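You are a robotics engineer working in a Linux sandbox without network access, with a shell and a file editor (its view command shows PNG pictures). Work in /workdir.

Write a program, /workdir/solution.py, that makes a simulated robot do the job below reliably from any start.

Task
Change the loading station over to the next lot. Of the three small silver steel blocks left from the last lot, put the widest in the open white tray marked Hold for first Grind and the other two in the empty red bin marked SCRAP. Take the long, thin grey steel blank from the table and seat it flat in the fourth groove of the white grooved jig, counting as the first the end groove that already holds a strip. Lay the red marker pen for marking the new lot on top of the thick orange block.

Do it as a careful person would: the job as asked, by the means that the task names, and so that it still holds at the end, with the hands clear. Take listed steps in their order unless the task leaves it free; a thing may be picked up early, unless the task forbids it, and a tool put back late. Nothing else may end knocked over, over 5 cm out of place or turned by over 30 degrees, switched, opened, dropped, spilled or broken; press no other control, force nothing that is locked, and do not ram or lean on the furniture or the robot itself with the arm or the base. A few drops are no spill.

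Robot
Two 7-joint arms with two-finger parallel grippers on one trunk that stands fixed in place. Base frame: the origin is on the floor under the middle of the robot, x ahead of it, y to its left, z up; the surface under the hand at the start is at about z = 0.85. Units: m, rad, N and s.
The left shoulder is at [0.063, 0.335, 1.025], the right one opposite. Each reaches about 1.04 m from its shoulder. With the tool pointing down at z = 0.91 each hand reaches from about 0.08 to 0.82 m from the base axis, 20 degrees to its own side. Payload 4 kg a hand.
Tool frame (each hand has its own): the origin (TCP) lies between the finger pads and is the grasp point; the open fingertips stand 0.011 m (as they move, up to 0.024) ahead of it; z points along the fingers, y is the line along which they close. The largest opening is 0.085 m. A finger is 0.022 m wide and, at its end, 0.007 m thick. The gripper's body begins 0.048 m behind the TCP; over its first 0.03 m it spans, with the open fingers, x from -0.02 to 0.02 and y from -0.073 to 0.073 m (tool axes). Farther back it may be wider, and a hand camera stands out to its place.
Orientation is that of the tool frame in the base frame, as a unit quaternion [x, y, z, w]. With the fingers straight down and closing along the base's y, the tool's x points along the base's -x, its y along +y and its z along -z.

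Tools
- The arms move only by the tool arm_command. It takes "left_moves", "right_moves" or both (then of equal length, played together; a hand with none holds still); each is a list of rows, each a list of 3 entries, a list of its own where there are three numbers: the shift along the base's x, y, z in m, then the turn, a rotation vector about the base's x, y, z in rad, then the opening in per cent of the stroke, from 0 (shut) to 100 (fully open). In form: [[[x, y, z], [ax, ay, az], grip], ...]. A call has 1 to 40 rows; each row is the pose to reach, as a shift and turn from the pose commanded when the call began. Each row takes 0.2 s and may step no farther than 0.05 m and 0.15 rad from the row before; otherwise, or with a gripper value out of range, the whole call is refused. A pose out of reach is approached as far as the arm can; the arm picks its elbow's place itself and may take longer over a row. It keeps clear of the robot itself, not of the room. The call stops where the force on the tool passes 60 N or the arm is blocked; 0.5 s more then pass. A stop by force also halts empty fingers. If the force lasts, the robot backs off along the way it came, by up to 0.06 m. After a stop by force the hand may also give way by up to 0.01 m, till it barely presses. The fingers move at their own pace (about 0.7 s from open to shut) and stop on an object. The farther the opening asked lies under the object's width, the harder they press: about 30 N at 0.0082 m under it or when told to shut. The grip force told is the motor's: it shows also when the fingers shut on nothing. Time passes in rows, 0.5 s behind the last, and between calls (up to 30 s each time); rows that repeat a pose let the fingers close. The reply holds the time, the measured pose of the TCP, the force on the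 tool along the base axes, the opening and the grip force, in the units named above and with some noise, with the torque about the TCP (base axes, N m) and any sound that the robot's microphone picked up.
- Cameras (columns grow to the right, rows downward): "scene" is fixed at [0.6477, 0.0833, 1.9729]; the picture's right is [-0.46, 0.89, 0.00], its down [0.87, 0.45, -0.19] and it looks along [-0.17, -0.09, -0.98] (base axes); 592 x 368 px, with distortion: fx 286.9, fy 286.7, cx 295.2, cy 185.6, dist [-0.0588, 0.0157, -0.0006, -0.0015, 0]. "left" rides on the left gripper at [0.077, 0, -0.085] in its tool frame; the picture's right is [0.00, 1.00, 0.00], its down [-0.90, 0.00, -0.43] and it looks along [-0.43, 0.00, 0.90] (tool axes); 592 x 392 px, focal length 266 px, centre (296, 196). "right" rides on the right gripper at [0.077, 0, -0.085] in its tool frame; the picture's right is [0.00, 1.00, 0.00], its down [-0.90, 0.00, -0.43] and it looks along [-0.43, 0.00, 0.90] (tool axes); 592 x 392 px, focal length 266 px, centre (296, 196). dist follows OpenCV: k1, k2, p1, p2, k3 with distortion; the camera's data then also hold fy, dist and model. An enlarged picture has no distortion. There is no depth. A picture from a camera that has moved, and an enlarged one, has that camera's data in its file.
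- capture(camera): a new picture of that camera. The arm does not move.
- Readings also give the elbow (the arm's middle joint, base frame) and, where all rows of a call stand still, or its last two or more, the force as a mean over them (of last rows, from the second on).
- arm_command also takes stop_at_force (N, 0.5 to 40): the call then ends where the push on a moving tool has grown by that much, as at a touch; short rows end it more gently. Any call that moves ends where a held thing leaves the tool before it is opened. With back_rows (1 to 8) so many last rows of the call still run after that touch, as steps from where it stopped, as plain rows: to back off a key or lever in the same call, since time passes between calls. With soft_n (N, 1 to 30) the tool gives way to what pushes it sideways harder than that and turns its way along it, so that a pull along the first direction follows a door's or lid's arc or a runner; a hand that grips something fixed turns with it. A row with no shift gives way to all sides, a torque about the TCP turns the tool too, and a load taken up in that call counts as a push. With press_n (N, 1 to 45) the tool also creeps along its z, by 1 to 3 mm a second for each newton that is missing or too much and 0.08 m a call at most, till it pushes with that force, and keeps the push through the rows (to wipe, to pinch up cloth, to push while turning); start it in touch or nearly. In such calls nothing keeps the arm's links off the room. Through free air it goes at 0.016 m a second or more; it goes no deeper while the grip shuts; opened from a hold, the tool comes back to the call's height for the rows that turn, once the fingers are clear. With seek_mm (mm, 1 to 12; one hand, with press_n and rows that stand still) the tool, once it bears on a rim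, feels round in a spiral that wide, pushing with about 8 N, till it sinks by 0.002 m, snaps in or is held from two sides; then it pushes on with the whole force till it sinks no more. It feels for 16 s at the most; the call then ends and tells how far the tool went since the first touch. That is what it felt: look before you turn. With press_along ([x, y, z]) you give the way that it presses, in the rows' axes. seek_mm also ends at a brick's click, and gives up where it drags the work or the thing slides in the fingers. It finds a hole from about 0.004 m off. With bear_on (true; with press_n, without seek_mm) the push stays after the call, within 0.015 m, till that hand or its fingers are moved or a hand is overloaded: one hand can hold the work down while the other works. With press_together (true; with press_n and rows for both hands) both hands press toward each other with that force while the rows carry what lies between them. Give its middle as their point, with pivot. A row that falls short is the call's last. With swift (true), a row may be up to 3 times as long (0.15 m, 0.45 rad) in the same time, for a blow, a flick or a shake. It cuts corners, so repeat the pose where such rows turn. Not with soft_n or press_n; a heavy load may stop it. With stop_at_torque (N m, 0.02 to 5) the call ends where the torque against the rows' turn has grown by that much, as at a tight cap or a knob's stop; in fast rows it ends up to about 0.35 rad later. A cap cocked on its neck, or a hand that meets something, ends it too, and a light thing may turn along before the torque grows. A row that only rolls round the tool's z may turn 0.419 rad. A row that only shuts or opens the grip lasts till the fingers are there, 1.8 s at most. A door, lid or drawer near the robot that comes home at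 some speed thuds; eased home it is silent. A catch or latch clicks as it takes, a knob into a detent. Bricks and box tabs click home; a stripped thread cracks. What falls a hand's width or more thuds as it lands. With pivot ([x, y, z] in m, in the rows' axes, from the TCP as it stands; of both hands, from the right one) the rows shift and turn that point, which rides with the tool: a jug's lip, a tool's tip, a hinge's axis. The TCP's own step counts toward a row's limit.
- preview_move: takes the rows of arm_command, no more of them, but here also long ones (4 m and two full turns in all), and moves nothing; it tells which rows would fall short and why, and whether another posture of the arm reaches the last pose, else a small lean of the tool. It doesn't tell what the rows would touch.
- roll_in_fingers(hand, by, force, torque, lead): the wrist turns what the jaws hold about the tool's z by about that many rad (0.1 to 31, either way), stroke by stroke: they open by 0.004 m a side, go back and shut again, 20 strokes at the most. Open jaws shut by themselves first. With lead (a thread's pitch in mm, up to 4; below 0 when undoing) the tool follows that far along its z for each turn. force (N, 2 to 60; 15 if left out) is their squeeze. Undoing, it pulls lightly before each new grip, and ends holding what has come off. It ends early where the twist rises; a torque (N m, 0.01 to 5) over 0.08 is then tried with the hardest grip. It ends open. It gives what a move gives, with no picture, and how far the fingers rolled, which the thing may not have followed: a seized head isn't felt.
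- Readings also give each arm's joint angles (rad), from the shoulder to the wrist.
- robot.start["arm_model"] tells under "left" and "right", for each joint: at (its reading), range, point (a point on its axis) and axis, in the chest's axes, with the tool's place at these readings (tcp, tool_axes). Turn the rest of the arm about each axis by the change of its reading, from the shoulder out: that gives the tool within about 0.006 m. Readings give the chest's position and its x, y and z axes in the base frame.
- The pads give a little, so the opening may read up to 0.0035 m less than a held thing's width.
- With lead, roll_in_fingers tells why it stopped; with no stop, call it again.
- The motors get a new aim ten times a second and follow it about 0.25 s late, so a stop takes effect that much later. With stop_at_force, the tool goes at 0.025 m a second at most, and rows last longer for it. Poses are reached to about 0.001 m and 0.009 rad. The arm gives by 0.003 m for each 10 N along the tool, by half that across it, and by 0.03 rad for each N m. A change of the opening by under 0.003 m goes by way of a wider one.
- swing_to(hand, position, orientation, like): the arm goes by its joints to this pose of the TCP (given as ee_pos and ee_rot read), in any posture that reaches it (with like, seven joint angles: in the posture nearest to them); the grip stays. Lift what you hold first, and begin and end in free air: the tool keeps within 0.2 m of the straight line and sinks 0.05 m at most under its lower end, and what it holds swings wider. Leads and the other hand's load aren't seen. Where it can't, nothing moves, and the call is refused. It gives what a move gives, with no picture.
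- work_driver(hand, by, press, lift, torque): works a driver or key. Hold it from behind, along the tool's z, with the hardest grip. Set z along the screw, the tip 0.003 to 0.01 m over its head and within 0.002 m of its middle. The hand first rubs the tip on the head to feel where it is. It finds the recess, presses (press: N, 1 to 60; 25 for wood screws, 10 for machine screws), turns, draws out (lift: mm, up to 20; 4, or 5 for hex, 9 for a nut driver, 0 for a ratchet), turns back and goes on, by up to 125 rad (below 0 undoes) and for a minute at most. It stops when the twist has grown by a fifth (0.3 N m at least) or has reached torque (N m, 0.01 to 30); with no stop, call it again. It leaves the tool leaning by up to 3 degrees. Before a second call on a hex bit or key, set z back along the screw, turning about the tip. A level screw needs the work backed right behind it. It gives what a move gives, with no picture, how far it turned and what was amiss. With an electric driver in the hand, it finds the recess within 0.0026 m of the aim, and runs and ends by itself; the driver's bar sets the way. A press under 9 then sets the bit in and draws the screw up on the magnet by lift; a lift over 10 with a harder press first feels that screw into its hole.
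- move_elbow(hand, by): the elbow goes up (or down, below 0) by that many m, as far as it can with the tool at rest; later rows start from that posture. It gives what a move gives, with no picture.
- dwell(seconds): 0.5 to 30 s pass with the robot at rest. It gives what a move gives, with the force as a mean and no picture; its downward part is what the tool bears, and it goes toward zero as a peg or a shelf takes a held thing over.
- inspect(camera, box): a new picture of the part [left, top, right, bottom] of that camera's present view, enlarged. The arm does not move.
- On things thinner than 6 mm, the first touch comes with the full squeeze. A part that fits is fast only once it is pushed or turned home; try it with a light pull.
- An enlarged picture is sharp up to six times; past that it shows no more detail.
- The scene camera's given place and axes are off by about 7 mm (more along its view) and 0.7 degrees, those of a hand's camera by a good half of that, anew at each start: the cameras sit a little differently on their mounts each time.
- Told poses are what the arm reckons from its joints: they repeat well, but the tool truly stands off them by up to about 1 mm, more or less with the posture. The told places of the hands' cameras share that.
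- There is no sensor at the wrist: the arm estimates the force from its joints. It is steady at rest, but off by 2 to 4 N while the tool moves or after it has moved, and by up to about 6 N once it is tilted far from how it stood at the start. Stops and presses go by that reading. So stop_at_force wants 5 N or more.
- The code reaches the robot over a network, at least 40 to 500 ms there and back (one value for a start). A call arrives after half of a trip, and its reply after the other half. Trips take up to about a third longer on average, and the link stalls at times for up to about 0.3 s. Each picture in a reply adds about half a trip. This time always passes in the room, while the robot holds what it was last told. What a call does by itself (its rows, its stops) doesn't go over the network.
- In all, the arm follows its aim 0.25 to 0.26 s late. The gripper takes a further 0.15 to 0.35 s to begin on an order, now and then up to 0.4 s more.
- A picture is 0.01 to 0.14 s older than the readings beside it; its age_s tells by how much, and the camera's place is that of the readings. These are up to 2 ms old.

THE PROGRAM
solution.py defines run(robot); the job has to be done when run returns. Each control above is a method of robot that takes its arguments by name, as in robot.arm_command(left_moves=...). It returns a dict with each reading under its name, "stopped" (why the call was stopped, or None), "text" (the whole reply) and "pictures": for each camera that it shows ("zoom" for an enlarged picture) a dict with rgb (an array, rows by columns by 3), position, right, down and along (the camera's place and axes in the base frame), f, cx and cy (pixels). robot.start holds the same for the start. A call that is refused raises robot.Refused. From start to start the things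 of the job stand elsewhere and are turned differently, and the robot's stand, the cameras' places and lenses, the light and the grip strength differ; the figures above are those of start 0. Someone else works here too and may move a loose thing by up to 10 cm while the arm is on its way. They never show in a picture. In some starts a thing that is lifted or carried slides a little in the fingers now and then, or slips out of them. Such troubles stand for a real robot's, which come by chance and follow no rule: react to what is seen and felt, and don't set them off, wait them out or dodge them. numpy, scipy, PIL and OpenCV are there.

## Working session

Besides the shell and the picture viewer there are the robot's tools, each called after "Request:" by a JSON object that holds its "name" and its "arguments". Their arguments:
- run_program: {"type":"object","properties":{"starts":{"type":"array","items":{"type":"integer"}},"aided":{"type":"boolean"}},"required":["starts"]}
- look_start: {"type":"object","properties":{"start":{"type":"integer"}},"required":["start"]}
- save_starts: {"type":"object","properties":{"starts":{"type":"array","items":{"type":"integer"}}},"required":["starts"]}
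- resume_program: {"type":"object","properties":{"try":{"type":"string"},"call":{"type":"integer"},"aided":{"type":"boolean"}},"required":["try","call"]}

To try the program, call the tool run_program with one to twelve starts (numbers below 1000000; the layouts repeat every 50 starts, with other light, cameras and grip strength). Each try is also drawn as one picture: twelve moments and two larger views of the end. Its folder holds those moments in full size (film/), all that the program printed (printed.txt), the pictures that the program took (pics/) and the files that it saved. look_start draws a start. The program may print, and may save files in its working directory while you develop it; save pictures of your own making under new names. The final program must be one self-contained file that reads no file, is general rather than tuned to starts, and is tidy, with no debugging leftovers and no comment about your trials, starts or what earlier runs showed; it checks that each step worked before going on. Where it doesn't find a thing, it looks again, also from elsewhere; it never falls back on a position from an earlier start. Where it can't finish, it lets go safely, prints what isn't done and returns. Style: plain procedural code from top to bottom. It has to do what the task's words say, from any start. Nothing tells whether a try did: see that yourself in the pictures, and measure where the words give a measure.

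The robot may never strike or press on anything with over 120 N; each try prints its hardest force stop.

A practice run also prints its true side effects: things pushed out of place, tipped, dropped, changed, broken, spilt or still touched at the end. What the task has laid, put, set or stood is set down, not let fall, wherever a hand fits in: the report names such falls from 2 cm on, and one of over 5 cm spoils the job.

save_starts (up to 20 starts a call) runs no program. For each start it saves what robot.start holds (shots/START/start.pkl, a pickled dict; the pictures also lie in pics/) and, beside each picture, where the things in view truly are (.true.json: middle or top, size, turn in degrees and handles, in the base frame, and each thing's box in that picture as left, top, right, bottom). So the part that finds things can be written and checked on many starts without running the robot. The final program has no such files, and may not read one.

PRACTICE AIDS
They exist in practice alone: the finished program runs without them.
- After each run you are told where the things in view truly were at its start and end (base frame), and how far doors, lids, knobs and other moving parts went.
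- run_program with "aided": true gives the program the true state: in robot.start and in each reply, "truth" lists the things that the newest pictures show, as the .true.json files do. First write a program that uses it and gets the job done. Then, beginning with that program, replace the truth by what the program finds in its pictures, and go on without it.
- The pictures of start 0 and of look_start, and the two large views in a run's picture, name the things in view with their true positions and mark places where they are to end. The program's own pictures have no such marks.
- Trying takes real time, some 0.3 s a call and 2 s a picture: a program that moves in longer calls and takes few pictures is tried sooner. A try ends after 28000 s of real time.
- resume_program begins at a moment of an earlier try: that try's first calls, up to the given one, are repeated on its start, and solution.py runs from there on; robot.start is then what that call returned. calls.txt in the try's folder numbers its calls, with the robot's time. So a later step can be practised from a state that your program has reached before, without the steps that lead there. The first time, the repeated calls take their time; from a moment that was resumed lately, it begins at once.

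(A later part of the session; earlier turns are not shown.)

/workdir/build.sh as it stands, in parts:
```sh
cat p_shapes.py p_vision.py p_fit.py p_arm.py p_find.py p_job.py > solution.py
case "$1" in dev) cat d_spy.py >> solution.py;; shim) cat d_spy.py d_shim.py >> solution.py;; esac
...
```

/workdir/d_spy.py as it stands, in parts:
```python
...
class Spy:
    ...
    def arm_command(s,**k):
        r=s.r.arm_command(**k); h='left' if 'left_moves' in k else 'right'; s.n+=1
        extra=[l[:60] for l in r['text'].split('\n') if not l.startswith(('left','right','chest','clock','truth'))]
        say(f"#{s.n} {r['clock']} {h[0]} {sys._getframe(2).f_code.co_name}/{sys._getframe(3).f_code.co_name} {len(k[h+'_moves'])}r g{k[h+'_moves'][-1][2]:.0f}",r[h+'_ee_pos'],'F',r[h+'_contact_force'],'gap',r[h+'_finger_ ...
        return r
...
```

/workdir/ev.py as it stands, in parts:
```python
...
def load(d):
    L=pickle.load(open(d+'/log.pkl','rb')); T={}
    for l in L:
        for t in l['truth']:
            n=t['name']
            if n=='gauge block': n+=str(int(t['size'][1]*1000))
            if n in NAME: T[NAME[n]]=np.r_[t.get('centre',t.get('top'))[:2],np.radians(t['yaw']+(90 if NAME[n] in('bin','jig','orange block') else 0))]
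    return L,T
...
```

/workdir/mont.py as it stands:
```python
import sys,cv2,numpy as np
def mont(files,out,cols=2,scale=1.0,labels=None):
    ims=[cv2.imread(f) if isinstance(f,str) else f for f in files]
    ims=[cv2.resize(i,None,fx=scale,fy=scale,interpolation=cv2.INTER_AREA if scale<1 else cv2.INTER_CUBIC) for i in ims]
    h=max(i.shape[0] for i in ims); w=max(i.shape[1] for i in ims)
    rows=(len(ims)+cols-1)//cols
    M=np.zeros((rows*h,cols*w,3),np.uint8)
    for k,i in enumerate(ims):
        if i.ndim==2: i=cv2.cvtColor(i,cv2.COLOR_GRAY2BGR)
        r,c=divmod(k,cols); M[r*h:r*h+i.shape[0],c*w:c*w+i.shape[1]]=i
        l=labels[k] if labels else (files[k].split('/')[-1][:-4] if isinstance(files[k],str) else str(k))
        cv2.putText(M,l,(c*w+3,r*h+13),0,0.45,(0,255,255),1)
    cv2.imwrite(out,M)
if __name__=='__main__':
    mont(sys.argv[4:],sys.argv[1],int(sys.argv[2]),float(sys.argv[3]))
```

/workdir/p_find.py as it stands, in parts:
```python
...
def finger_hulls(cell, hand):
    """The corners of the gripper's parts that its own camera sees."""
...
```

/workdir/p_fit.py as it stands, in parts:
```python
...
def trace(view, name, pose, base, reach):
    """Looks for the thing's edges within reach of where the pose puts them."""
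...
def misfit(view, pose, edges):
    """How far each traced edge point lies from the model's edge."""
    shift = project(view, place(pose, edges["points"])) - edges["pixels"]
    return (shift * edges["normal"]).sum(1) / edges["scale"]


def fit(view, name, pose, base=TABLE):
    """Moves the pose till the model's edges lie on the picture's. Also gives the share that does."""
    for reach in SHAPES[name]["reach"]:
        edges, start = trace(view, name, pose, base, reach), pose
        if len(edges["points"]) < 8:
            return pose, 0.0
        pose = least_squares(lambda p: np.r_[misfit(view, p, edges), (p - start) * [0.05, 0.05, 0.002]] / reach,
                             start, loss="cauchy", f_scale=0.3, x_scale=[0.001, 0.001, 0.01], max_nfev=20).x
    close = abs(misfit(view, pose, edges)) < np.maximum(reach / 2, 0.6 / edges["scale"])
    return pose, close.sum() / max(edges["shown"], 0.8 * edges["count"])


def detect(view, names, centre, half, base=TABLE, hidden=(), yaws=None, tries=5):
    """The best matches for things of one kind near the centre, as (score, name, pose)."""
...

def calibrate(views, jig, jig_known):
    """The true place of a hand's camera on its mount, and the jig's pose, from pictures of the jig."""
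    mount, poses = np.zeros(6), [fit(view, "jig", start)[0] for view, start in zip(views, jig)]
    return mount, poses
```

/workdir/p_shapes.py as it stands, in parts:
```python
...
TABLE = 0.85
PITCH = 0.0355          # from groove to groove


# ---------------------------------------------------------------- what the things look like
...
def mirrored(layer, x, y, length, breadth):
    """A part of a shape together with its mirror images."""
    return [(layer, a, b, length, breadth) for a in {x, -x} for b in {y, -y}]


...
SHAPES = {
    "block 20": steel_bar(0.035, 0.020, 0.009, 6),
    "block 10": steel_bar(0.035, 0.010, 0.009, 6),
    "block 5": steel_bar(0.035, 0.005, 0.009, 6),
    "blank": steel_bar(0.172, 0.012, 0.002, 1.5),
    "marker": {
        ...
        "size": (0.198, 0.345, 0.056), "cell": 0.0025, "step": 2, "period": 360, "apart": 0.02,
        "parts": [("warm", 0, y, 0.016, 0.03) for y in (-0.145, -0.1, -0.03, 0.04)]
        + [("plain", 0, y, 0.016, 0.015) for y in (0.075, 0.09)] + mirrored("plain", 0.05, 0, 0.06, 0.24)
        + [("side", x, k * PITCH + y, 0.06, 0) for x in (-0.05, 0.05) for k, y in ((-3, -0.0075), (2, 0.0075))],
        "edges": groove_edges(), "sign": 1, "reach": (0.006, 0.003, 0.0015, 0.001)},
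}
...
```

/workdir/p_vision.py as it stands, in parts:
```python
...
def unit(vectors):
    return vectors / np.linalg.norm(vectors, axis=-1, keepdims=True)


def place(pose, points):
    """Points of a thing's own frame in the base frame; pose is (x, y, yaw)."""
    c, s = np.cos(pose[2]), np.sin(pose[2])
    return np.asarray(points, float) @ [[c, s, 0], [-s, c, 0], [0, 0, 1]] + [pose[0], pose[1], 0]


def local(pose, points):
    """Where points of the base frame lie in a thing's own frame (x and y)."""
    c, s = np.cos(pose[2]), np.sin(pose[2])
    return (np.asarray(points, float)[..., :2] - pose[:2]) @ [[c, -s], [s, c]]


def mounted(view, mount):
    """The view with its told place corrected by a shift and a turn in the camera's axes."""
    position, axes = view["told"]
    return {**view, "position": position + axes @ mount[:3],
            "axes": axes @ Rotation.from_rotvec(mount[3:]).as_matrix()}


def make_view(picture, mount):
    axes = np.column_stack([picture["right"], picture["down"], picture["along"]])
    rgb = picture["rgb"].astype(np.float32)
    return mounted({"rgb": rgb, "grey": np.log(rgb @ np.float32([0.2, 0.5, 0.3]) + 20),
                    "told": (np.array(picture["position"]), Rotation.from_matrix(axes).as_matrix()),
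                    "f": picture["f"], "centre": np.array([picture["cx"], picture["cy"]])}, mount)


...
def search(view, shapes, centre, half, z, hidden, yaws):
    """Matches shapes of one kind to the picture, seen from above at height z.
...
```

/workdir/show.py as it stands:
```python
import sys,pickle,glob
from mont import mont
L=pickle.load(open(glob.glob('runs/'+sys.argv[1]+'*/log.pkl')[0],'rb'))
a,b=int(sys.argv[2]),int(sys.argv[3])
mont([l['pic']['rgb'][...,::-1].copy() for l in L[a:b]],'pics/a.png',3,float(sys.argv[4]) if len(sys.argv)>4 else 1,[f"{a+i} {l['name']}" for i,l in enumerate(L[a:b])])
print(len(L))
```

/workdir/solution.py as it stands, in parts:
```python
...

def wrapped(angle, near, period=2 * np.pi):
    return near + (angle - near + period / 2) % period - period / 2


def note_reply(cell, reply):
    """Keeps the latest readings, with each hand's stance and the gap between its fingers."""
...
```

View /workdir/runs/019_start5/film.png

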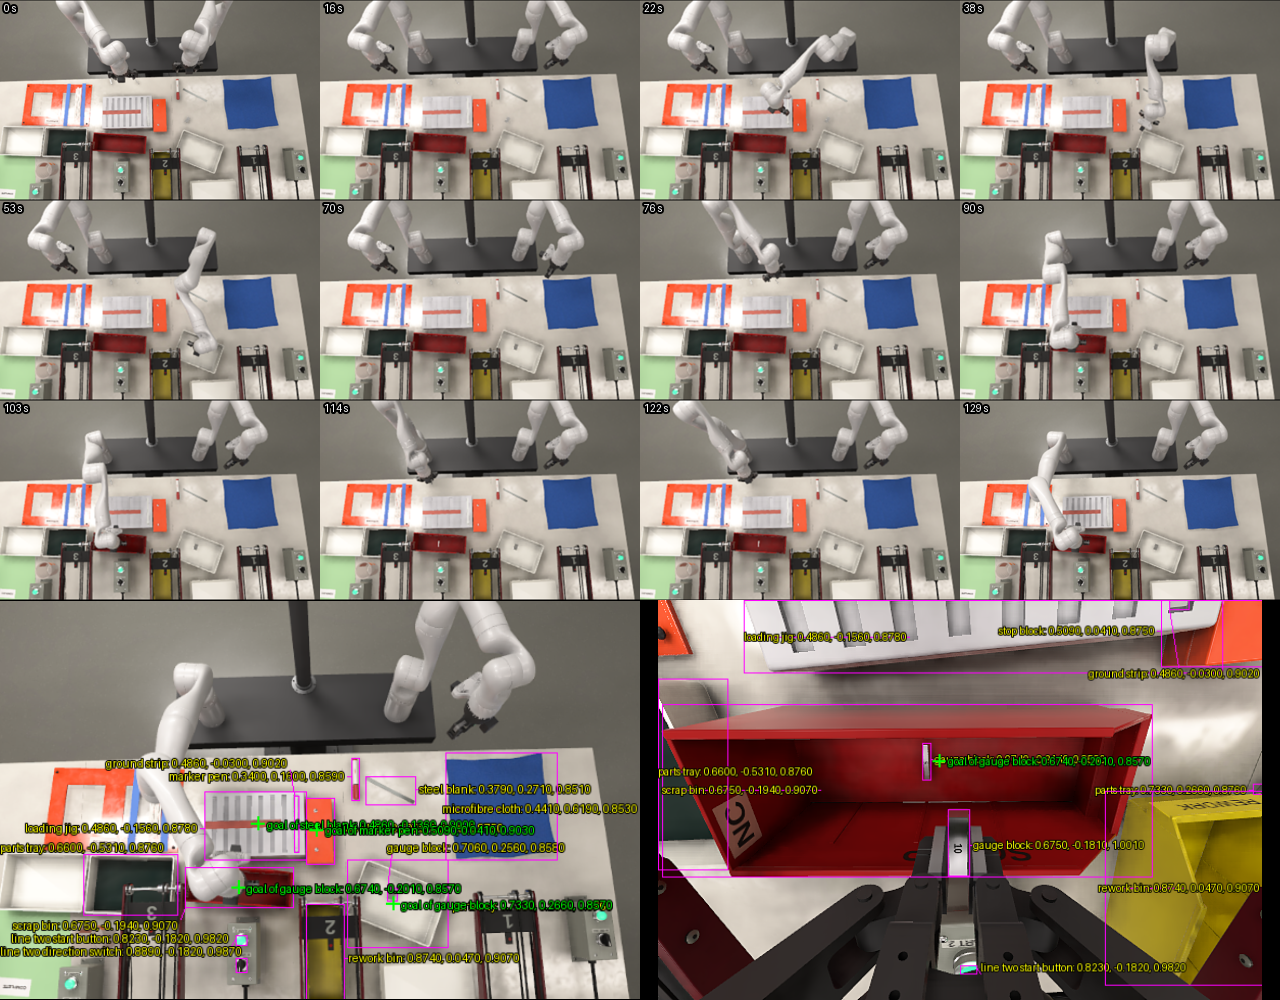

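```bash
cd /workdir
grep PIC runs/018_start7/say.txt | cut -c1-80; python show.py 018_start7 3 15 0.7
```

```text
#3 PIC 3 right survey:
#5 PIC 4 right survey:
#8 PIC 5 left survey:
#10 PIC 6 left survey:
#12 PIC 7 left find:['block 20']
#14 PIC 8 left look_closely:['block 20']
#19 PIC 9 left between_fingers:
#23 PIC 10 left look_closely:['tray']
#28 PIC 11 left set_down:
#33 PIC 12 left look_closely:['tray']
#36 PIC 13 right find:['block 10', 'block 5']
#38 PIC 14 right look_closely:['block 10', 'block 5']
#43 PIC 15 right between_fingers:
#47 PIC 16 right look_closely:['bin']
#52 PIC 17 right set_down:
#57 PIC 18 right look_closely:['bin']
#59 PIC 19 right find:['block 10', 'block 5']
#61 PIC 20 right look_closely:['block 10', 'block 5']
#66 PIC 21 right between_fingers:
#70 PIC 22 right look_closely:['bin']
#75 PIC 23 right set_down:
#80 PIC 24 right look_closely:['bin']
#83 PIC 25 left find:['blank']
#86 PIC 26 right look_closely:['blank']
#91 PIC 27 right between_fingers:
#97 PIC 28 right seat_blank:jig
#98 PIC 29 right seat_blank:jig
#102 PIC 30 right set_down:
#107 PIC 31 right seat_blank:jig
#110 PIC 32 left find:['marker']
#112 PIC 33 left look_closely:['marker']
#117 PIC 34 left between_fingers:
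#121 PIC 35 left look_closely:['orange block']
#126 PIC 36 left set_down:
#132 PIC 37 left look_closely:['orange block']
38
```

View /workdir/pics/a.png

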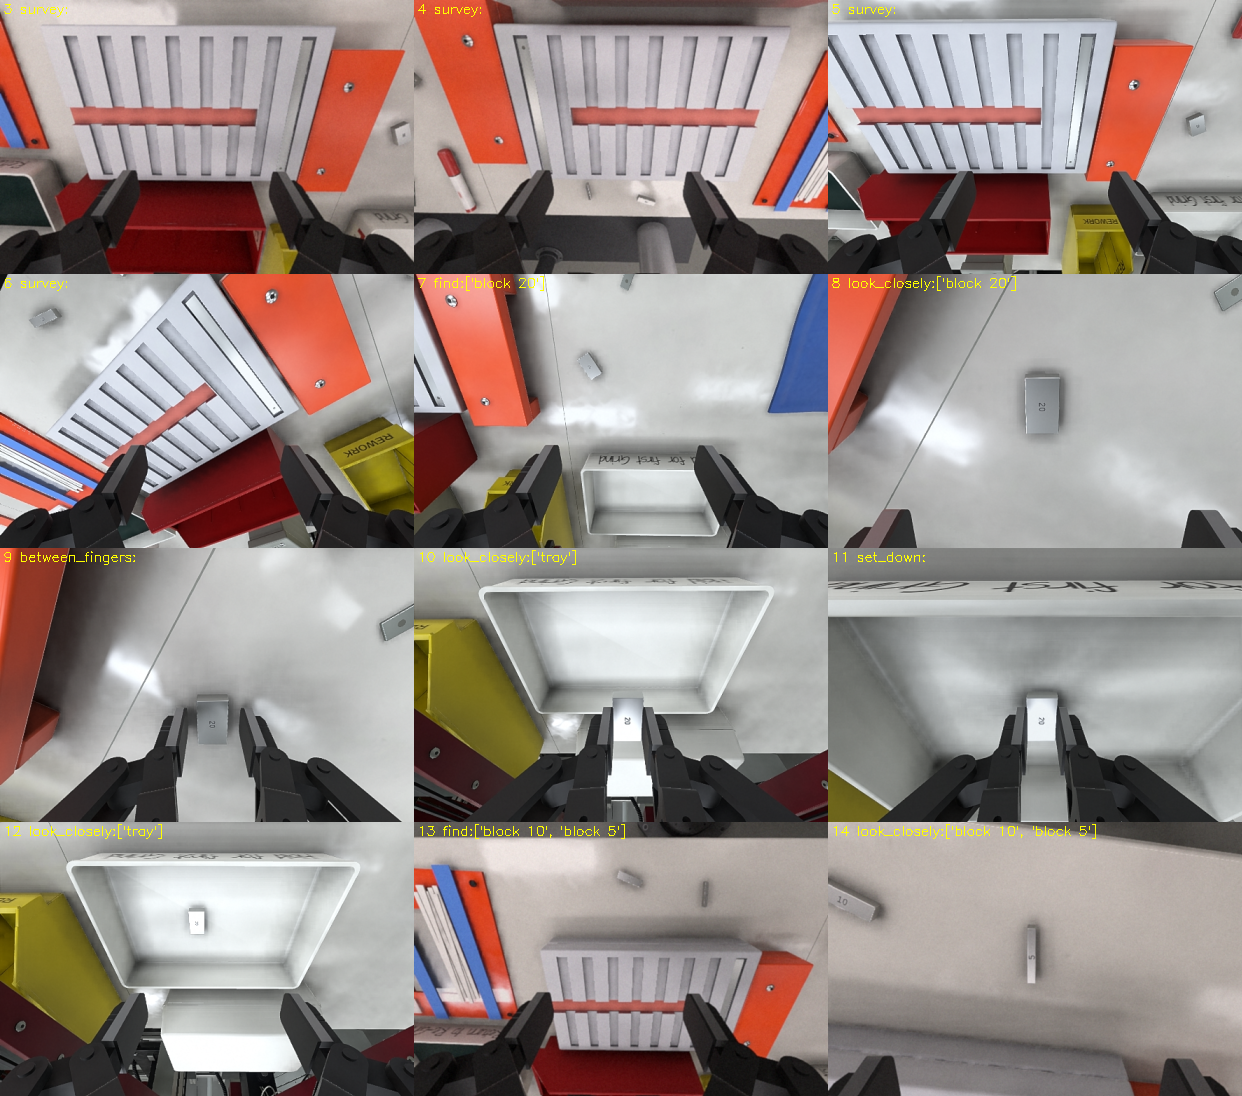

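```bash
cd /workdir && python show.py 018_start7 26 38 0.7
```

```text
38
```

View /workdir/pics/a.png

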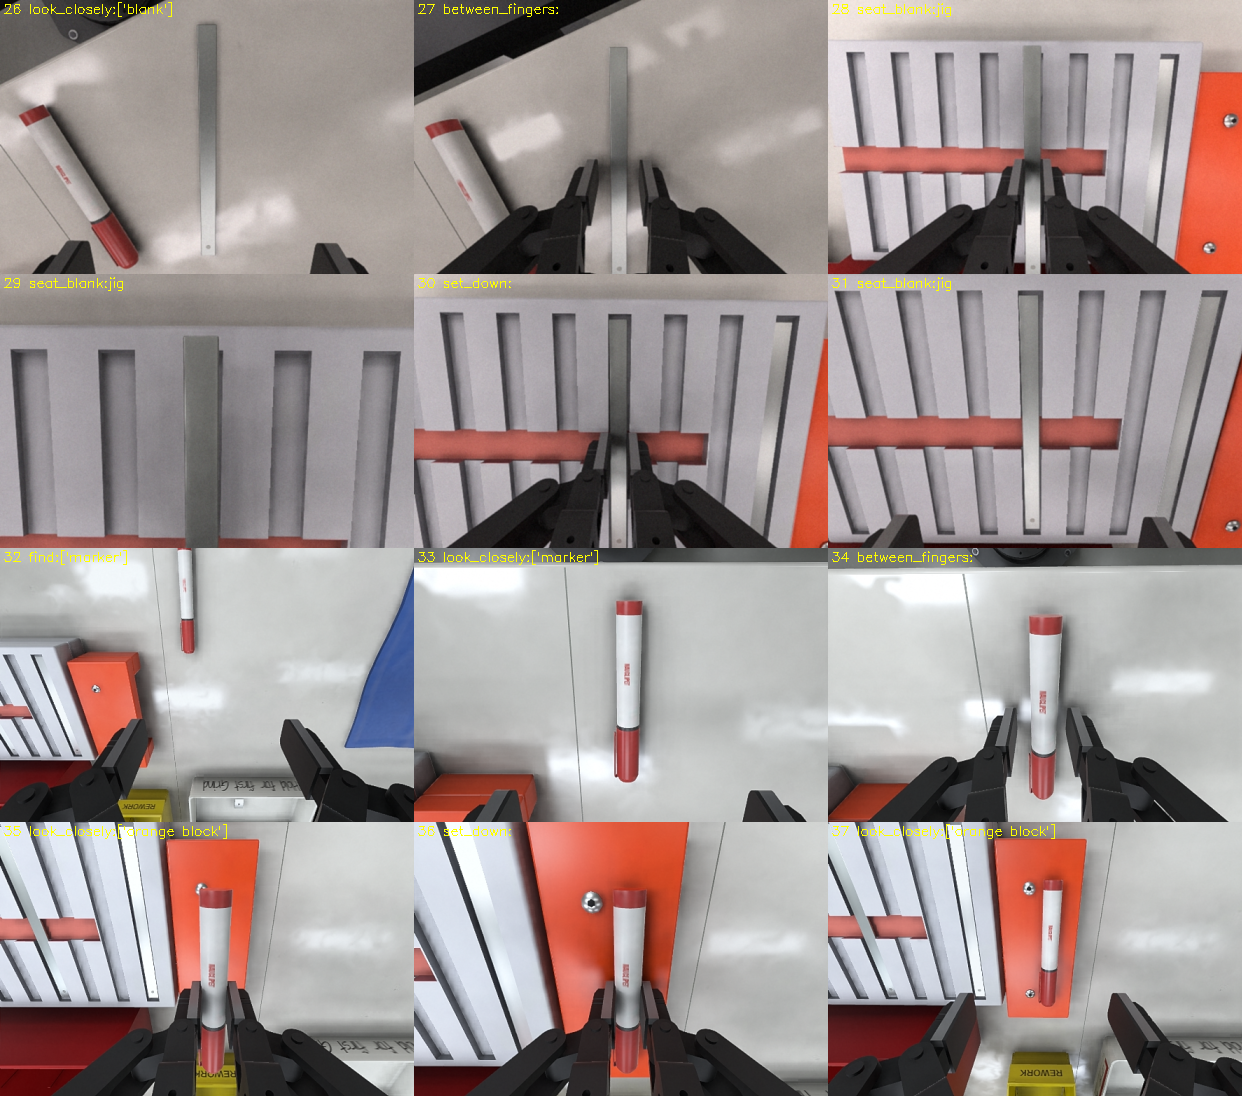

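```bash
cd /workdir && mkdir -p old && cp p_*.py d_*.py old/ && python - <<'EOF'
import re
s=open('p_fit.py').read()
s=s[:s.index('def calibrate')]+'''def calibrate(views, poses):
    """Fits the camera's true place on its mount, and the jig's pose, to close views of the jig.

    Also gives the share of the jig's edges that then lie where they should."""
    values = np.r_[np.zeros(6), poses[0]]

    def errors(values):
        misses = [misfit(mounted(view, values[:6]), values[6:], edges) for view, edges in zip(views, traced)]
        return np.concatenate(misses + [values[:3] * 0.04, values[3:6] * 0.02]) / reach

    for reach in (0.004, 0.003, 0.0015, 0.001):
        traced = [trace(view, "jig", pose, TABLE, reach) for view, pose in zip(views, poses)]
        values = least_squares(errors, values, loss="cauchy", f_scale=0.3, x_scale=0.001).x
        views, poses = [mounted(view, values[:6]) for view in views], [values[6:]] * len(views)
    return values[:6], values[6:], min(fit(view, "jig", values[6:], reaches=[0.001])[1] for view in views)
'''
s=s.replace('''def fit(view, name, pose, base=TABLE):''','''def fit(view, name, pose, base=TABLE, reaches=None):''').replace('for reach in SHAPES[name]["reach"]:','for reach in reaches or SHAPES[name]["reach"]:')
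open('p_fit.py','w').write(s)
s=open('p_shapes.py').read()
s=s.replace('''        "parts": [("warm", 0, y, 0.016, 0.03) for y in (-0.145, -0.1, -0.03, 0.04)]
        + [("plain", 0, y, 0.016, 0.015) for y in (0.075, 0.09)] + mirrored("plain", 0.05, 0, 0.06, 0.24)
''','''        "parts": [("warm", 0, y, 0.016, 0.01) for y in (-0.155, -0.145, -0.1, -0.05, 0.034, 0.042, 0.05)]
        + [("plain", 0, y, 0.016, 0.005) for y in (0.072, 0.079, 0.086)] + mirrored("plain", 0.05, 0, 0.06, 0.24)
''')
open('p_shapes.py','w').write(s)
EOF
cat > ev2.py <<'EOF'
import glob,pickle,sys,time
for f in ('p_shapes','p_vision','p_fit'): exec(open(f+'.py').read())
cv2.setNumThreads(1)
def one(d):
    L=pickle.load(open(d+'/log.pkl','rb')); T=L[3]['true']['jig'][:3]; s=d[5:]; out={}
    for l in L[:3]:
        M=detect(make_view(l['pic'],np.zeros(6)),['jig'],(0.46,-0.1),(0.25,0.35))
        s+=f" {l['cam'][0]}:"+','.join(f"{m[0]:.2f}/{np.linalg.norm(m[2][:2]-T[:2])*1000:.0f}" for m in M[:2])
    for idx in ((3,4),(5,6)):
        V=[make_view(L[i]['pic'],np.zeros(6)) for i in idx]
        M=[detect(v,['jig'],T,(0.1,0.1)) for v in V]
        s+='\n    '+' '.join(','.join(f"{m[0]:.2f}/{np.linalg.norm(m[2][:2]-T[:2])*1000:.0f}" for m in MM[:2]) for MM in M)
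        if not all(M): continue
        mount,jig,share=calibrate(V,[m[0][2] for m in M]); out[L[idx[0]]['cam']]=mount
        s+=f"  mount {np.round(mount[:3]*1000,1)} {np.round(np.degrees(mount[3:]),2)} jig {np.round((jig-T)[:2]*1000,1)} {np.degrees(wrapped(jig[2]-T[2])):.2f} share {share:.2f}"
    pickle.dump(out,open(d+'/mounts.pkl','wb'))
    return s
wrapped=lambda a:(a+np.pi)%(2*np.pi)-np.pi
if __name__=='__main__':
    from multiprocessing import Pool
    with Pool(2) as p:
        for r in p.imap(one,sorted(glob.glob('runs/01[58]*'))): print(r)
EOF
time python ev2.py
```

```text
015_start0 s:0.64/13,0.37/234 r:0.95/5,0.79/102 l:0.78/4,0.55/120
    0.71/5,0.51/39 0.66/4,0.47/34  mount [-2.7  5.6 -0.4] [ 0.42 -0.01  0.03] jig [0.2 0.8] 0.41 share 0.94
    0.95/3,0.47/85 0.76/3,0.22/40  mount [-334.5 -163.1  -78.8] [ 0.17 -0.02  0.09] jig [-182.3 -337.8] -0.24 share 0.12
015_start1 s:0.91/10,0.62/205 r:0.47/5,0.40/222 l:0.80/6,0.24/154
    0.32/8,0.25/30 0.37/6,0.33/103  mount [ 2.8  5.2 11.9] [ 0.34  0.2  -0.07] jig [ 0.5 -0.3] -0.15 share 0.96
    0.69/4,0.28/46 0.66/5,0.32/45  mount [ 1.5 -1.7 -5.4] [0.16 0.4  0.07] jig [-0.7 -0.9] 0.27 share 0.93
015_start3 s:0.97/9,0.79/115 r:0.73/3,0.63/103 l:0.93/4,0.46/203
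    0.50/4,0.37/39 0.50/2,0.37/33  mount [-3.   0.3 -4.1] [-0.17  0.05 -0.14] jig [0.1 0.9] -0.24 share 0.98
    0.57/3,0.40/25 0.44/4,0.24/47  mount [-2.  -0.5  2.4] [ 0.5  -0.11  0.01] jig [-0.   0.5] -0.12 share 0.96
018_start10 s:0.61/11,0.37/229 r:0.58/4,0.47/104 l:0.81/5,0.28/155
    0.38/1,0.27/70 0.43/6,0.34/90  mount [-4.4 -1.7  6.1] [-0.1   0.28  0.15] jig [-0.1 -0.8] 0.03 share 0.97
    0.53/2,0.45/86 0.42/2,0.20/44  mount [-88.6  63.9  33.8] [ -0.09  28.96 -61.04] jig [82.6 18.2] 67.38 share 0.31
018_start11 s:0.81/9,0.63/104 r:0.59/7,0.56/105 l:0.31/196,0.28/152
    0.44/4,0.34/39 0.46/4,0.34/34  mount [-1.4 -2.4  3.5] [ 0.49 -0.18 -0.28] jig [-0.3  0.9] 0.12 share 0.98
    0.46/2,0.32/35 0.41/1,0.36/36  mount [ 1.9 -1.4 -6.2] [-0.08  0.01 -0.29] jig [ 0.8 -0.1] 0.16 share 0.95
018_start13 s:0.98/10,0.81/115 r:0.58/2,0.45/106 l:0.33/158,0.32/195
    0.38/4,0.22/75 0.31/4,0.27/30  mount [-1.8  2.5 12.8] [ 0.28 -0.13  0.12] jig [0.5 0.9] 0.06 share 0.95
    0.50/6,0.46/83 0.53/85,0.51/6  mount [-30.8   5.1   7.7] [ 0.1   0.29 -0.48] jig [ 11.9 -27.1] 0.61 share 0.74
018_start14 s:0.71/29,0.34/186 r:0.96/3,0.78/106 l:0.88/5,0.54/115
    1.00/2,0.66/37 0.98/2,0.63/72  mount [-0.1  0.8  0.7] [ 0.12 -0.18  0.06] jig [1.8 0.3] -0.46 share 0.97
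    0.56/3,0.37/33 0.42/4,0.38/35  mount [83.9 34.3 11.6] [ -0.76 -36.88  77.14] jig [-98.4  60.5] -85.84 share 0.35
018_start17 s:0.63/16,0.36/155 r:0.88/3,0.33/161 l:0.38/120,0.32/215
    0.54/2,0.38/38 0.54/4,0.34/98  mount [-2.9  1.  -3.4] [0.01 0.05 0.1 ] jig [-0.5 -1.4] -0.48 share 0.95
    0.39/7,0.31/40 0.38/6,0.32/31  mount [-4.5 -3.5 -9.7] [-0.5   0.37  0.14] jig [-0.1  0.7] 0.17 share 0.89
018_start2 s:0.64/11,0.44/132 r:0.89/7,0.76/100 l:0.79/1,0.57/82
    0.52/5,0.47/102 0.51/7,0.36/31  mount [-4.  -4.1  2.6] [-0.05 -0.3  -0.1 ] jig [-1.   0.5] 0.18 share 0.97
    0.68/3,0.49/38 0.67/3,0.43/80  mount [-2.8  1.1  3. ] [-0.12  0.25 -0.07] jig [0.7 0.9] 0.19 share 0.95
018_start4 s:0.95/13,0.37/200 r:0.96/4,0.78/103 l:0.90/4,0.34/140
    0.90/4,0.65/38 0.94/4,0.64/37  mount [ 1.  -3.  -2.4] [ 0.04 -0.35  0.28] jig [0.1 1.8] -0.26 share 0.97
    0.93/3,0.64/33 0.62/2,0.20/51  mount [ 1.3  0.8 -0.7] [-0.14  0.07  0.13] jig [ 0.3 -1.1] -0.36 share 0.93
018_start5 s:0.94/11,0.70/95 r:0.48/4,0.43/106 l:0.87/4,0.38/129
    0.33/1,0.24/36 0.32/1,0.26/82  mount [ 0.8  1.4 -9.9] [-0.06 -0.06 -0.1 ] jig [ 0.9 -0.3] 0.02 share 0.95
    0.95/2,0.39/50 0.84/3,0.31/42  mount [-1.7 -0.7 -1.3] [ 0.33  0.1  -0.16] jig [-0.2 -0.5] 0.17 share 0.91
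018_start6 s:0.76/123,0.43/223 r:0.74/3,0.53/213 l:0.89/4,0.48/122
    0.46/2,0.33/94 0.44/2,0.32/95  mount [-1.6  0.6 -6.3] [0.37 0.24 0.19] jig [ 0.4 -0.6] -0.37 share 0.96
    0.66/4,0.45/38 0.70/3,0.27/45  mount [-2.8 -1.6 -5.1] [0.3  0.32 0.14] jig [-1.  -0.4] 0.10 share 0.95
018_start7 s:0.90/11,0.76/115 r:0.93/1,0.34/181 l:0.33/117,0.29/158
    0.83/1,0.60/35 0.92/1,0.64/70  mount [ 2.7 -0.8 -1.1] [-0.17 -0.47 -0.45] jig [ 0.3 -0. ] 0.10 share 0.95
    0.66/3,0.41/81 0.75/3,0.39/26  mount [-4.6 -0.6  3.1] [-0.24 -0.12 -0.11] jig [ 0.5 -1.6] 0.29 share 0.94
018_start8 s:0.38/139,0.29/208 r:0.98/4,0.79/103 l:0.28/90,0.27/163
    0.85/3,0.58/33 0.94/3,0.67/38  mount [-1.3  2.8 -0.1] [ 0.3  -0.25 -0.19] jig [-0.7 -0.1] 0.27 share 0.96
    0.54/0,0.25/95 0.53/1,0.45/35  mount [43.  -3.9 -5.6] [  0.2  -23.31  48.14] jig [-85.7   4.2] -53.17 share 0.34
018_start9 s:0.96/7,0.69/109 r:0.90/8,0.73/101 l:0.31/172,0.28/201
    0.59/6,0.31/89 0.57/5,0.40/31  mount [-4.9  1.2 -2.1] [-0.38 -0.01 -0.03] jig [0.1 0.7] -0.00 share 0.96
    0.45/6,0.41/90 0.26/8,0.26/67  mount [ 2.9 -1.8  3.2] [0.31 0.23 0.11] jig [-1.  -0.1] 0.14 share 0.94
real	1m27.984s
user	2m38.516s
sys	0m0.968s
```

```bash
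cd /workdir && python - <<'EOF'
s=open('p_fit.py').read()
s=s[:s.index('def calibrate')]+'''def calibrate(views, poses):
    """Fits the camera's true place on its mount, and the jig's pose, to views of the jig.

    Also gives the share of the jig's edges that then lie where they should."""
    def errors(values):
        misses = np.concatenate([misfit(mounted(view, values[:6]), values[6:], edges)
                                 for view, edges in zip(views, traced)]) / (0.3 * reach)
        return np.r_[np.sign(misses) * np.sqrt(np.log1p(misses ** 2)), 4 * values[:6] / MOUNT_ERROR]

    values = np.r_[np.zeros(6), poses[0]]
    for reach in (0.012, 0.008, 0.004, 0.002, 0.001):
        traced = [trace(view, "jig", pose, TABLE, reach) for view, pose in zip(views, poses)]
        values = least_squares(errors, values, x_scale=0.001, max_nfev=30).x
        views, poses = [mounted(view, values[:6]) for view in views], [values[6:]] * len(views)
    return values[:6], values[6:], min(fit(view, "jig", values[6:], reaches=[0.001])[1] for view in views)
'''
open('p_fit.py','w').write(s)
s=open('p_shapes.py').read()
s=s.replace('''        + [("side", x, k * PITCH + y, 0.06, 0) for x in (-0.05, 0.05) for k, y in ((-3, -0.0075), (2, 0.0075))],
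''','''        + mirrored("plain", 0.024, 0.04, 0.006, 0.08) + [("plain", x, -0.12, 0.006, 0.06) for x in (-0.024, 0.024)],
''').replace('mirrored("plain", 0.05, 0, 0.06, 0.24)','mirrored("plain", 0.06, 0, 0.05, 0.24)')
s=s.replace('''PITCH = 0.0355          # from groove to groove
''','''PITCH = 0.0355          # from groove to groove
MOUNT_ERROR = np.array([0.003, 0.003, 0.006, 0.005, 0.005, 0.005])
''')
open('p_shapes.py','w').write(s)
EOF
cat > ev2.py <<'EOF'
import glob,pickle,sys,time
for f in ('p_shapes','p_vision','p_fit'): exec(open(f+'.py').read())
cv2.setNumThreads(1)
def one(d):
    L=pickle.load(open(d+'/log.pkl','rb')); T=L[3]['true']['jig'][:3]; s=d[9:]; out={}
    f=lambda M:','.join(f"{m[0]:.2f}/{np.linalg.norm(m[2][:2]-T[:2])*1000:.0f}" for m in M[:2])
    for l in L[:3]:
        s+=f" {l['cam'][0]}:"+f(search(make_view(l['pic'],np.zeros(6)),['jig'],np.array((0.46,-0.1)),np.array((0.25,0.35)),0.906,(),None))
    for idx in ((3,4),(5,6)):
        V=[make_view(L[i]['pic'],np.zeros(6)) for i in idx]
        M=[search(v,['jig'],T,np.array((0.1,0.1)),0.906,(),None) for v in V]
        s+='\n    '+' '.join(f(MM) for MM in M)
        if not all(M): continue
        mount,jig,share=calibrate(V,[m[0][2] for m in M]); out[L[idx[0]]['cam']]=mount
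        s+=f"  {np.round(mount[:3]*1000,1)} {np.round(np.degrees(mount[3:]),2)} jig {np.round((jig-T)[:2]*1000,1)} {np.degrees(wrapped(jig[2]-T[2])):.2f} sh {share:.2f}"
    pickle.dump(out,open(d+'/mounts.pkl','wb'))
    return s
wrapped=lambda a:(a+np.pi)%(2*np.pi)-np.pi
if __name__=='__main__':
    from multiprocessing import Pool
    with Pool(2) as p:
        for r in p.imap(one,sorted(glob.glob('runs/01[58]*'))): print(r)
EOF
time python ev2.py
```

```text
start0 s:1.00/11,1.00/111 r:1.02/8,1.02/98 l:1.01/106,1.00/5
    1.03/5,1.02/99 1.03/7,0.80/67  [-2.6  5.  -0.5] [ 0.29 -0.03  0.02] jig [0.2 0.8] 0.41 sh 0.93
    1.03/2,0.98/100 0.77/10,0.65/59  [1.7 1.3 0.2] [-0.03 -0.02 -0.04] jig [-0.6 -0.7] -0.18 sh 0.83
start1 s:1.03/9,1.03/96 r:1.03/11,1.02/111 l:1.00/4,0.67/88
    1.03/7,0.79/77 1.03/8,0.79/70  [ 2.9  4.8 11.9] [0.25 0.15 0.03] jig [ 0.5 -0.2] -0.27 sh 0.96
    1.03/3,0.80/99 0.85/4,0.80/98  [ 1.8 -1.7 -5.3] [0.15 0.3  0.17] jig [-0.8 -0.9] 0.14 sh 0.92
start3 s:1.03/111,1.03/8 r:1.03/1,1.03/106 l:1.03/3,1.02/100
    1.03/3,0.95/98 1.03/1,0.81/63  [-2.7  0.4 -4.1] [-0.14 -0.04  0.02] jig [0.1 0.9] -0.42 sh 0.98
    1.03/1,1.01/99 0.78/6,0.68/53  [-2.1 -0.7  2.4] [ 0.46 -0.1  -0.02] jig [-0.   0.5] -0.10 sh 0.96
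start10 s:1.02/14,1.02/91 r:1.03/3,1.03/101 l:1.03/1,0.83/96
    1.03/4,0.78/70 1.03/9,0.81/71  [-4.2 -1.6  6.1] [-0.08  0.22  0.16] jig [-0.1 -0.8] -0.00 sh 0.97
    1.03/5,0.83/99 0.72/6,0.66/62  [2.7 1.3 3.9] [ 0.3  -0.03 -0.05] jig [0.4 1.2] -0.11 sh 0.87
start11 s:1.01/101,1.01/6 r:1.03/3,1.02/101 l:0.70/94,0.69/3
    1.03/4,1.03/97 1.03/10,0.79/70  [-1.3 -2.6  3.5] [ 0.44 -0.25 -0.1 ] jig [-0.3  0.9] -0.06 sh 0.98
    1.03/4,0.83/99 0.82/2,0.70/35  [ 2.2 -1.3 -6.2] [-0.06 -0.09 -0.11] jig [ 0.6 -0.1] -0.05 sh 0.95
start13 s:1.03/12,1.03/114 r:1.02/7,1.02/101 l:0.72/15,0.72/92
    1.03/4,0.79/71 1.03/9,0.80/74  [-2.   2.2 12.7] [ 0.2  -0.07 -0.01] jig [0.5 0.9] 0.19 sh 0.95
    1.03/5,1.01/99 0.95/7,0.90/97  [-2.5 -3.2  2. ] [ 0.11 -0.05  0.01] jig [ 1.1 -0. ] 0.01 sh 0.94
start14 s:1.02/76,1.02/30 r:1.03/6,1.03/108 l:1.00/4,0.85/336
    1.03/2,1.02/99 1.03/4,0.80/66  [-0.3  0.7  0.6] [ 0.1  -0.11 -0.05] jig [1.8 0.3] -0.34 sh 0.97
    1.03/4,0.82/99 0.75/10,0.65/84  [ 2.7  1.6 -4.4] [-0.11  0.35  0.13] jig [-0.2 -0.1] -0.24 sh 0.96
start17 s:1.01/14,1.01/118 r:1.02/6,1.01/109 l:0.74/242,0.68/249
    1.03/3,0.79/62 1.03/2,0.81/66  [-2.9  1.  -3.4] [0.   0.05 0.06] jig [-0.5 -1.4] -0.45 sh 0.95
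    1.02/8,1.00/97 0.95/6,0.82/89  [-3.8 -3.1 -9.5] [-0.4   0.23  0.23] jig [-0.2  0.8] 0.04 sh 0.91
start2 s:1.01/12,1.01/104 r:1.02/12,1.02/98 l:1.01/3,0.99/100
    1.03/2,1.03/94 1.03/13,0.79/73  [-4.  -4.   2.7] [-0.02 -0.29 -0.09] jig [-1.   0.5] 0.18 sh 0.97
    1.03/3,1.01/97 0.89/4,0.84/93  [-2.2  1.1  3. ] [-0.11  0.1   0.11] jig [0.5 0.9] -0.04 sh 0.95
start4 s:1.03/12,1.03/99 r:1.03/7,1.02/103 l:1.02/3,1.01/106
    1.03/3,1.03/99 1.03/2,1.02/99  [ 0.3 -2.9 -2.4] [ 0.05 -0.15 -0.07] jig [0.1 1.8] 0.15 sh 0.97
    1.03/4,0.73/47 0.66/80,0.65/63  [ 1.2  0.9 -0.7] [-0.1   0.11  0.04] jig [ 0.4 -1.1] -0.25 sh 0.92
start5 s:1.03/9,1.03/93 r:1.02/4,1.01/106 l:1.02/4,0.74/91
    1.02/1,0.79/59 1.01/4,0.80/90  [ 0.8  1.5 -9.9] [-0.06 -0.07 -0.05] jig [ 0.9 -0.3] -0.03 sh 0.95
    1.03/1,1.02/99 0.87/4,0.72/52  [-1.4 -0.9 -1.3] [0.29 0.   0.02] jig [-0.4 -0.4] -0.03 sh 0.89
start6 s:1.00/28,1.00/129 r:1.03/4,1.03/103 l:0.98/11,0.69/271
    1.03/1,0.79/63 1.03/1,0.81/60  [-1.5  0.4 -6.4] [0.31 0.23 0.13] jig [ 0.4 -0.6] -0.32 sh 0.97
    1.03/3,1.01/99 0.85/99,0.84/1  [-2.6 -1.7 -5. ] [0.27 0.26 0.16] jig [-1.  -0.4] 0.06 sh 0.95
start7 s:1.02/114,1.02/11 r:1.03/3,1.02/106 l:0.72/94,0.71/5
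    1.03/2,0.80/63 1.03/2,0.80/66  [ 2.6 -0.7 -1.1] [-0.13 -0.48 -0.26] jig [ 0.3 -0. ] -0.08 sh 0.96
    1.02/8,1.01/97 0.91/5,0.86/90  [-4.4 -0.5  3. ] [-0.21 -0.17 -0.03] jig [ 0.4 -1.5] 0.20 sh 0.94
start8 s:0.67/49,0.67/157 r:1.03/3,1.03/101 l:0.72/95,0.69/373
    1.03/3,1.02/99 1.03/5,0.80/68  [-1.3  2.6 -0.2] [ 0.24 -0.27 -0.11] jig [-0.7 -0.1] 0.19 sh 0.96
    1.03/3,0.81/97 0.74/6,0.66/89  [ 1.4  0.8 -3.3] [ 0.27 -0.1  -0.07] jig [ 0.1 -0.3] 0.35 sh 0.93
start9 s:1.03/9,1.03/106 r:1.02/8,1.02/101 l:0.71/333,0.70/6
    1.03/7,1.02/97 1.03/5,0.80/66  [-4.7  1.5 -2.1] [-0.32 -0.06  0.03] jig [0.1 0.7] -0.09 sh 0.95
    1.03/10,0.73/63 0.62/81,0.62/66  [ 2.9 -1.9  3.2] [0.28 0.24 0.08] jig [-1.  -0.1] 0.17 sh 0.94
real	1m5.737s
user	2m3.320s
sys	0m0.533s
```

```bash
cd /workdir && cat > p_arm.py <<'EOF'


# ---------------------------------------------------------------- the arms
# A stance is (x, y, z, yaw, tilt toward x, tilt toward y) of the point between the fingertips.
# At yaw 0 the fingers close along y and the camera is on the robot's side.

SIDE = {"right": -1, "left": 1}
TIP = 0.024             # from the TCP to the ends of the fingers
WRIST = 0.334           # from the wrist to the ends of the fingers
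STROKE = 0.085
FLIP = Rotation.from_euler("y", np.pi)


def heading(angle):
    return np.array([np.cos(angle), np.sin(angle)])


def hand_turn(stances):
    """The turn of the hand's frame: x away from the camera, z up the fingers."""
    stances = np.asarray(stances)
    return (Rotation.from_rotvec(stances[..., [5, 4, 4]] * [1, -1, 0])
            * Rotation.from_rotvec(stances[..., 3:4] * [0, 0, 1]))


def shoulder(hand):
    return np.array([0.063, SIDE[hand] * 0.335, 1.025])


def outward(hand, point):
    return unit(point[:2] - shoulder(hand)[:2])


def wrist_of(hand, stance):
    """The wrist's place from the shoulder, and the yaw at which the last joint is in the middle of its range."""
    wrist = stance[:3] + hand_turn(stance).apply([0, 0, WRIST]) - shoulder(hand)
    return wrist, np.arctan2(wrist[1], wrist[0]) + SIDE[hand] * np.pi


def note_reply(cell, reply):
    """Keeps the latest readings, with each hand's stance and the gap between its fingers."""
    cell["reply"] = reply
    for hand in SIDE:
        turn = Rotation.from_quat(reply[hand + "_ee_rot"])
        down = turn.apply([0, 0, 1])
        stance = np.r_[reply[hand + "_ee_pos"] + TIP * down, 0, down[:2] / np.sinc(np.arccos(-down[2].clip(-1)) / np.pi)]
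        stance[3] = wrapped((hand_turn(stance).inv() * turn * FLIP).as_rotvec()[2],
                            wrist_of(hand, stance)[1] - SIDE[hand] * reply[hand + "_joint angles"][6])
        cell[hand].update(stance=stance, gap=reply[hand + "_finger_gap"])


def grip_order(cell, hand):
    return float(np.clip(100 * cell[hand]["opening"] / STROKE, 0, 100))


def play(cell, hand, stances, **options):
    """One call of the arm, with a row for each stance. Tells why it stopped, if it did."""
    start = cell["reply"][hand + "_ee_pos"]
    back = Rotation.from_quat(cell["reply"][hand + "_ee_rot"]).inv()
    rows = [[(stance[:3] + hand_turn(stance).apply([0, 0, TIP]) - start).tolist(),
             (hand_turn(stance) * FLIP * back).as_rotvec().tolist(), grip_order(cell, hand)] for stance in stances]
    note_reply(cell, cell["robot"].arm_command(**{hand + "_moves": rows}, **options))
    check_hold(cell, hand)
    return cell["reply"]["stopped"]


def check_hold(cell, hand):
    load = cell[hand]["load"]
    if load and cell[hand]["gap"] < load["least gap"]:
        cell[hand]["load"] = None
        cell["last seen"] = cell[hand]["stance"][:2]
        raise RuntimeError("it slipped out of the fingers")


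def set_fingers(cell, hand, opening):
    cell[hand]["opening"] = opening
    rows = [[[0, 0, 0], [0, 0, 0], grip_order(cell, hand)]] * 2
    note_reply(cell, cell["robot"].arm_command(**{hand + "_moves": rows}))


def between(start, end, step):
    """Evenly spaced stances from just after the start to the end."""
    change = end - start
    count = int(max(np.linalg.norm(change[:3]) / step, np.linalg.norm(change[3:]) / 0.125)) + 1
    return [start + change * (k + 1) / count for k in range(count)]


def at_height(stance, z):
    return np.r_[stance[:2], z, stance[3:]]


def move(cell, hand, *stances, step=0.04):
    """Moves through free air in straight lines, and checks that the hand arrives."""
    corners = [cell[hand]["stance"], *stances]
    path = [stance for start, end in zip(corners, corners[1:]) for stance in between(start, end, step)]
    for first in range(0, len(path), 40):
        stopped = play(cell, hand, path[first:first + 40])
        miss = abs(cell[hand]["stance"] - path[:first + 40][-1])
        if stopped or miss[:3].max() > 0.006 or miss[3:].max() > 0.05:
            if not stopped:
                cell[hand]["short of"].append(stances[-1])
            raise RuntimeError(f"the {hand} hand did not get through: {stopped or 'out of reach'}")


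def lower(cell, hand, stance, step):
    """Feels its way down to the stance. Tells whether it touched something on the way."""
    path = between(cell[hand]["stance"], stance, step)
    return any(play(cell, hand, path[first:first + 40], stop_at_force=6) for first in range(0, len(path), 40))


# ---------------------------------------------------------------- room for the hands

# What is fixed round the jig's first place, in its frame: x from and to, y from and to, height.
FURNITURE = [(0.16, 0.8, -0.33, -0.195, 0.19), (0.21, 0.8, 0.11, 0.285, 0.19), (0.21, 0.8, 0.59, 0.76, 0.19),
             (0.28, 0.8, -0.09, 0.0, 0.15), (0.08, 0.26, -0.9, -0.285, 0.09), (-0.15, 0.08, -0.7, -0.26, 0.012)]


def box_of(pose, x, y, half_length, half_width, height):
    return np.r_[place(pose, [x, y, 0])[:2], pose[2]], half_length, half_width, TABLE + height


def solids(name, pose):
    """A thing as boxes: (pose, half length, half width, top)."""
    length, width, height = SHAPES[name]["size"]
    if name == "jig":
        return [box_of(pose, 0, -0.0195, 0.099, 0.1525, height)]
    if name in ("bin", "tray"):
        return [wall for side in (-1, 1) for wall in (
            box_of(pose, 0, side * (width / 2 - 0.003), length / 2, 0.003, height),
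            box_of(pose, side * (length / 2 - 0.003), 0, 0.003, width / 2, height))]
    return [box_of(pose, 0, 0, length / 2, width / 2, height)]


def boxes(cell, leave_out=()):
    """All that is known to stand on the table."""
    fixed = [box_of(cell["station"], (x0 + x1) / 2, (y0 + y1) / 2, (x1 - x0) / 2, (y1 - y0) / 2, height)
             for x0, x1, y0, y1, height in FURNITURE]
    return fixed + [box for name, pose in cell["things"].items() if name not in leave_out
                    for box in solids(name, pose)]


def hand_points(gap, load=None):
    """Points on the outside of a gripper and its load, in the hand's frame."""
    finger, knuckle = gap / 2 + 0.0075, 0.062 + 0.13 * gap
    slices = [(-0.011, 0.011, finger, 0), (-0.011, 0.011, finger, 0.034), (-0.02, 0.02, finger + 0.018, 0.044),
              (-0.02, 0.02, (finger + 0.018 + knuckle) / 2, 0.062), (-0.02, 0.02, knuckle, 0.085),
              (-0.095, -0.066, 0.016, 0.108), (-0.038, 0.038, 0.04, 0.125), (-0.07, 0.04, 0.046, 0.168)]
    points = []
    for x0, x1, y, z in slices:
        for along in np.linspace(0, 1, int(max(x1 - x0, 2 * y) / 0.008) + 2):
            points += [(x0 + along * (x1 - x0), side, z) for side in (-y, y)]
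            points += [(end, y * (2 * along - 1), z) for end in (x0, x1)]
    if load:
        along = np.linspace(-0.5, 0.5, 15) * load["extent"] + load["pose"][0]
        level = Rotation.from_euler("y", load["lean"])
        points += list(level.apply([(x, side * load["span"] / 2, -load["hang"]) for x in along for side in (-1, 1)]))
    return np.array(points)


def clearance(stances, points, obstacles):
    """For each stance, the least distance from the gripper's points to the boxes."""
    stances = np.array(stances)
    points = points @ hand_turn(stances).as_matrix().transpose(0, 2, 1) + stances[:, None, :3]
    least = np.full(len(stances), 1.0)
    for pose, length, width, top in obstacles:
        outside = np.dstack([abs(local(pose, points)) - [length, width], points[..., 2] - top])
        distance = np.linalg.norm(np.maximum(outside, 0), axis=2) + np.minimum(outside.max(2), 0)
        least = np.minimum(least, distance.min(1))
    return least


def within_reach(hand, stance):
    """The stance with its yaw in the wrist's range, or None if the arm cannot take it and rise from it."""
    wrist, middle = wrist_of(hand, stance)
    raised = wrist + [0, 0, max(TABLE + 0.145 - stance[2], 0)]
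    yaw = wrapped(stance[3], middle)
    if np.linalg.norm(wrist) > 0.26 and np.linalg.norm(raised) < 0.72 and abs(yaw - middle) < np.radians(166):
        return np.r_[stance[:3], yaw, stance[4:]]
    return None


def best_stance(cell, hand, options, points, least, leave_out=()):
    """Of (stance, cost) options, a cheap one in reach that leaves much room; None if none leaves the least."""
    options = [(within_reach(hand, stance), cost) for stance, cost in options]
    options = [(stance, cost) for stance, cost in options if stance is not None]
    if not options:
        return None
    stances, costs = np.array([stance for stance, _ in options]), np.array([cost for _, cost in options], float)
    room = clearance(stances, points, boxes(cell, leave_out))
    costs += 0.0005 * abs(stances[:, 3] - cell[hand]["stance"][3]) - np.minimum(room, 0.02) + (room < least)
    for failed in cell[hand]["short of"]:
        costs += 0.1 * (abs(stances - failed) < [0.05, 0.05, 0.2, 0.2, 0.1, 0.1]).all(1)
    return stances[costs.argmin()] if room[costs.argmin()] >= least else None


def travel(cell, hand, stance):
    """Goes up, across at the lowest height that clears everything, and down to the stance."""
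    start, obstacles = cell[hand]["stance"], boxes(cell)
    points = hand_points(max(cell[hand]["gap"], cell[hand]["opening"]), cell[hand]["load"])
    for z in np.arange(TABLE + 0.035, TABLE + 0.23, 0.015):
        leave, arrive = at_height(start, max(start[2], z)), at_height(stance, max(stance[2], z))
        if clearance([leave] + between(leave, arrive, 0.015), points, obstacles).min() > 0.022:
            break
    move(cell, hand, leave, arrive, stance)


def twisted(cell, hand):
    """Whether the elbow has wandered far to one side, where the joints soon reach their ends."""
    return abs(cell["reply"][hand + "_joint angles"][2]) > 0.9


def park(cell, hand):
    """Takes the hand out to its own side, and there brings its elbow back up."""
    side = SIDE[hand]
    stance = np.array([0.3, side * 0.6, 1.06, side * 1.5, 0, 0])
    if abs(cell[hand]["stance"] - stance)[:3].max() > 0.02:
        stance[3] = side * np.clip(side * cell[hand]["stance"][3], 1.5, 5)
        travel(cell, hand, stance)
    if twisted(cell, hand):
        reply, stance = cell["reply"], cell[hand]["stance"]
        upright = [-0.84, 0.2, 0, 1.4, 0, 1.55, float(side * (wrist_of(hand, stance)[1] - stance[3]))]
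        note_reply(cell, cell["robot"].swing_to(hand=hand, position=reply[hand + "_ee_pos"],
                                                orientation=reply[hand + "_ee_rot"], like=upright))
        check_hold(cell, hand)


def use(cell, hand):
    """Makes way for this hand."""
    park(cell, "left" if hand == "right" else "right")
EOF
python - <<'EOF'
s=open('/workdir/p_vision.py').read()
s=s.replace('''def place(pose, points):''','''def wrapped(angle, near, period=2 * np.pi):
    return near + (angle - near + period / 2) % period - period / 2


def place(pose, points):''')
open('/workdir/p_vision.py','w').write(s)
EOF
cat > ev3.py <<'EOF'
# offline: small things in find / close views, targets in start / close views
import glob,pickle,sys,time
for f in ('p_shapes','p_vision','p_fit','p_arm','p_find'): exec(open(f+'.py').read())
cv2.setNumThreads(1)
def state(d,l,L,mounts):
    true=l['true']; cell={'station':L[3]['true']['jig'][:3],'things':{n:true[n][:3] for n in ('jig','bin','tray','orange block') if n in true}}
    v=make_view(l['pic'],mounts[l['cam']]); v['hidden']=[]
    if l['hand']:
        h=dict(l['hand']); s=h['stance']
        if len(s)==5: h['stance']=np.r_[s[:4],s[4]*heading(s[3])]
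        cell[l['cam']]=h; v['hidden']=finger_hulls(cell,l['cam'])
    return cell,v
EOF
```

```text
(no output)
```

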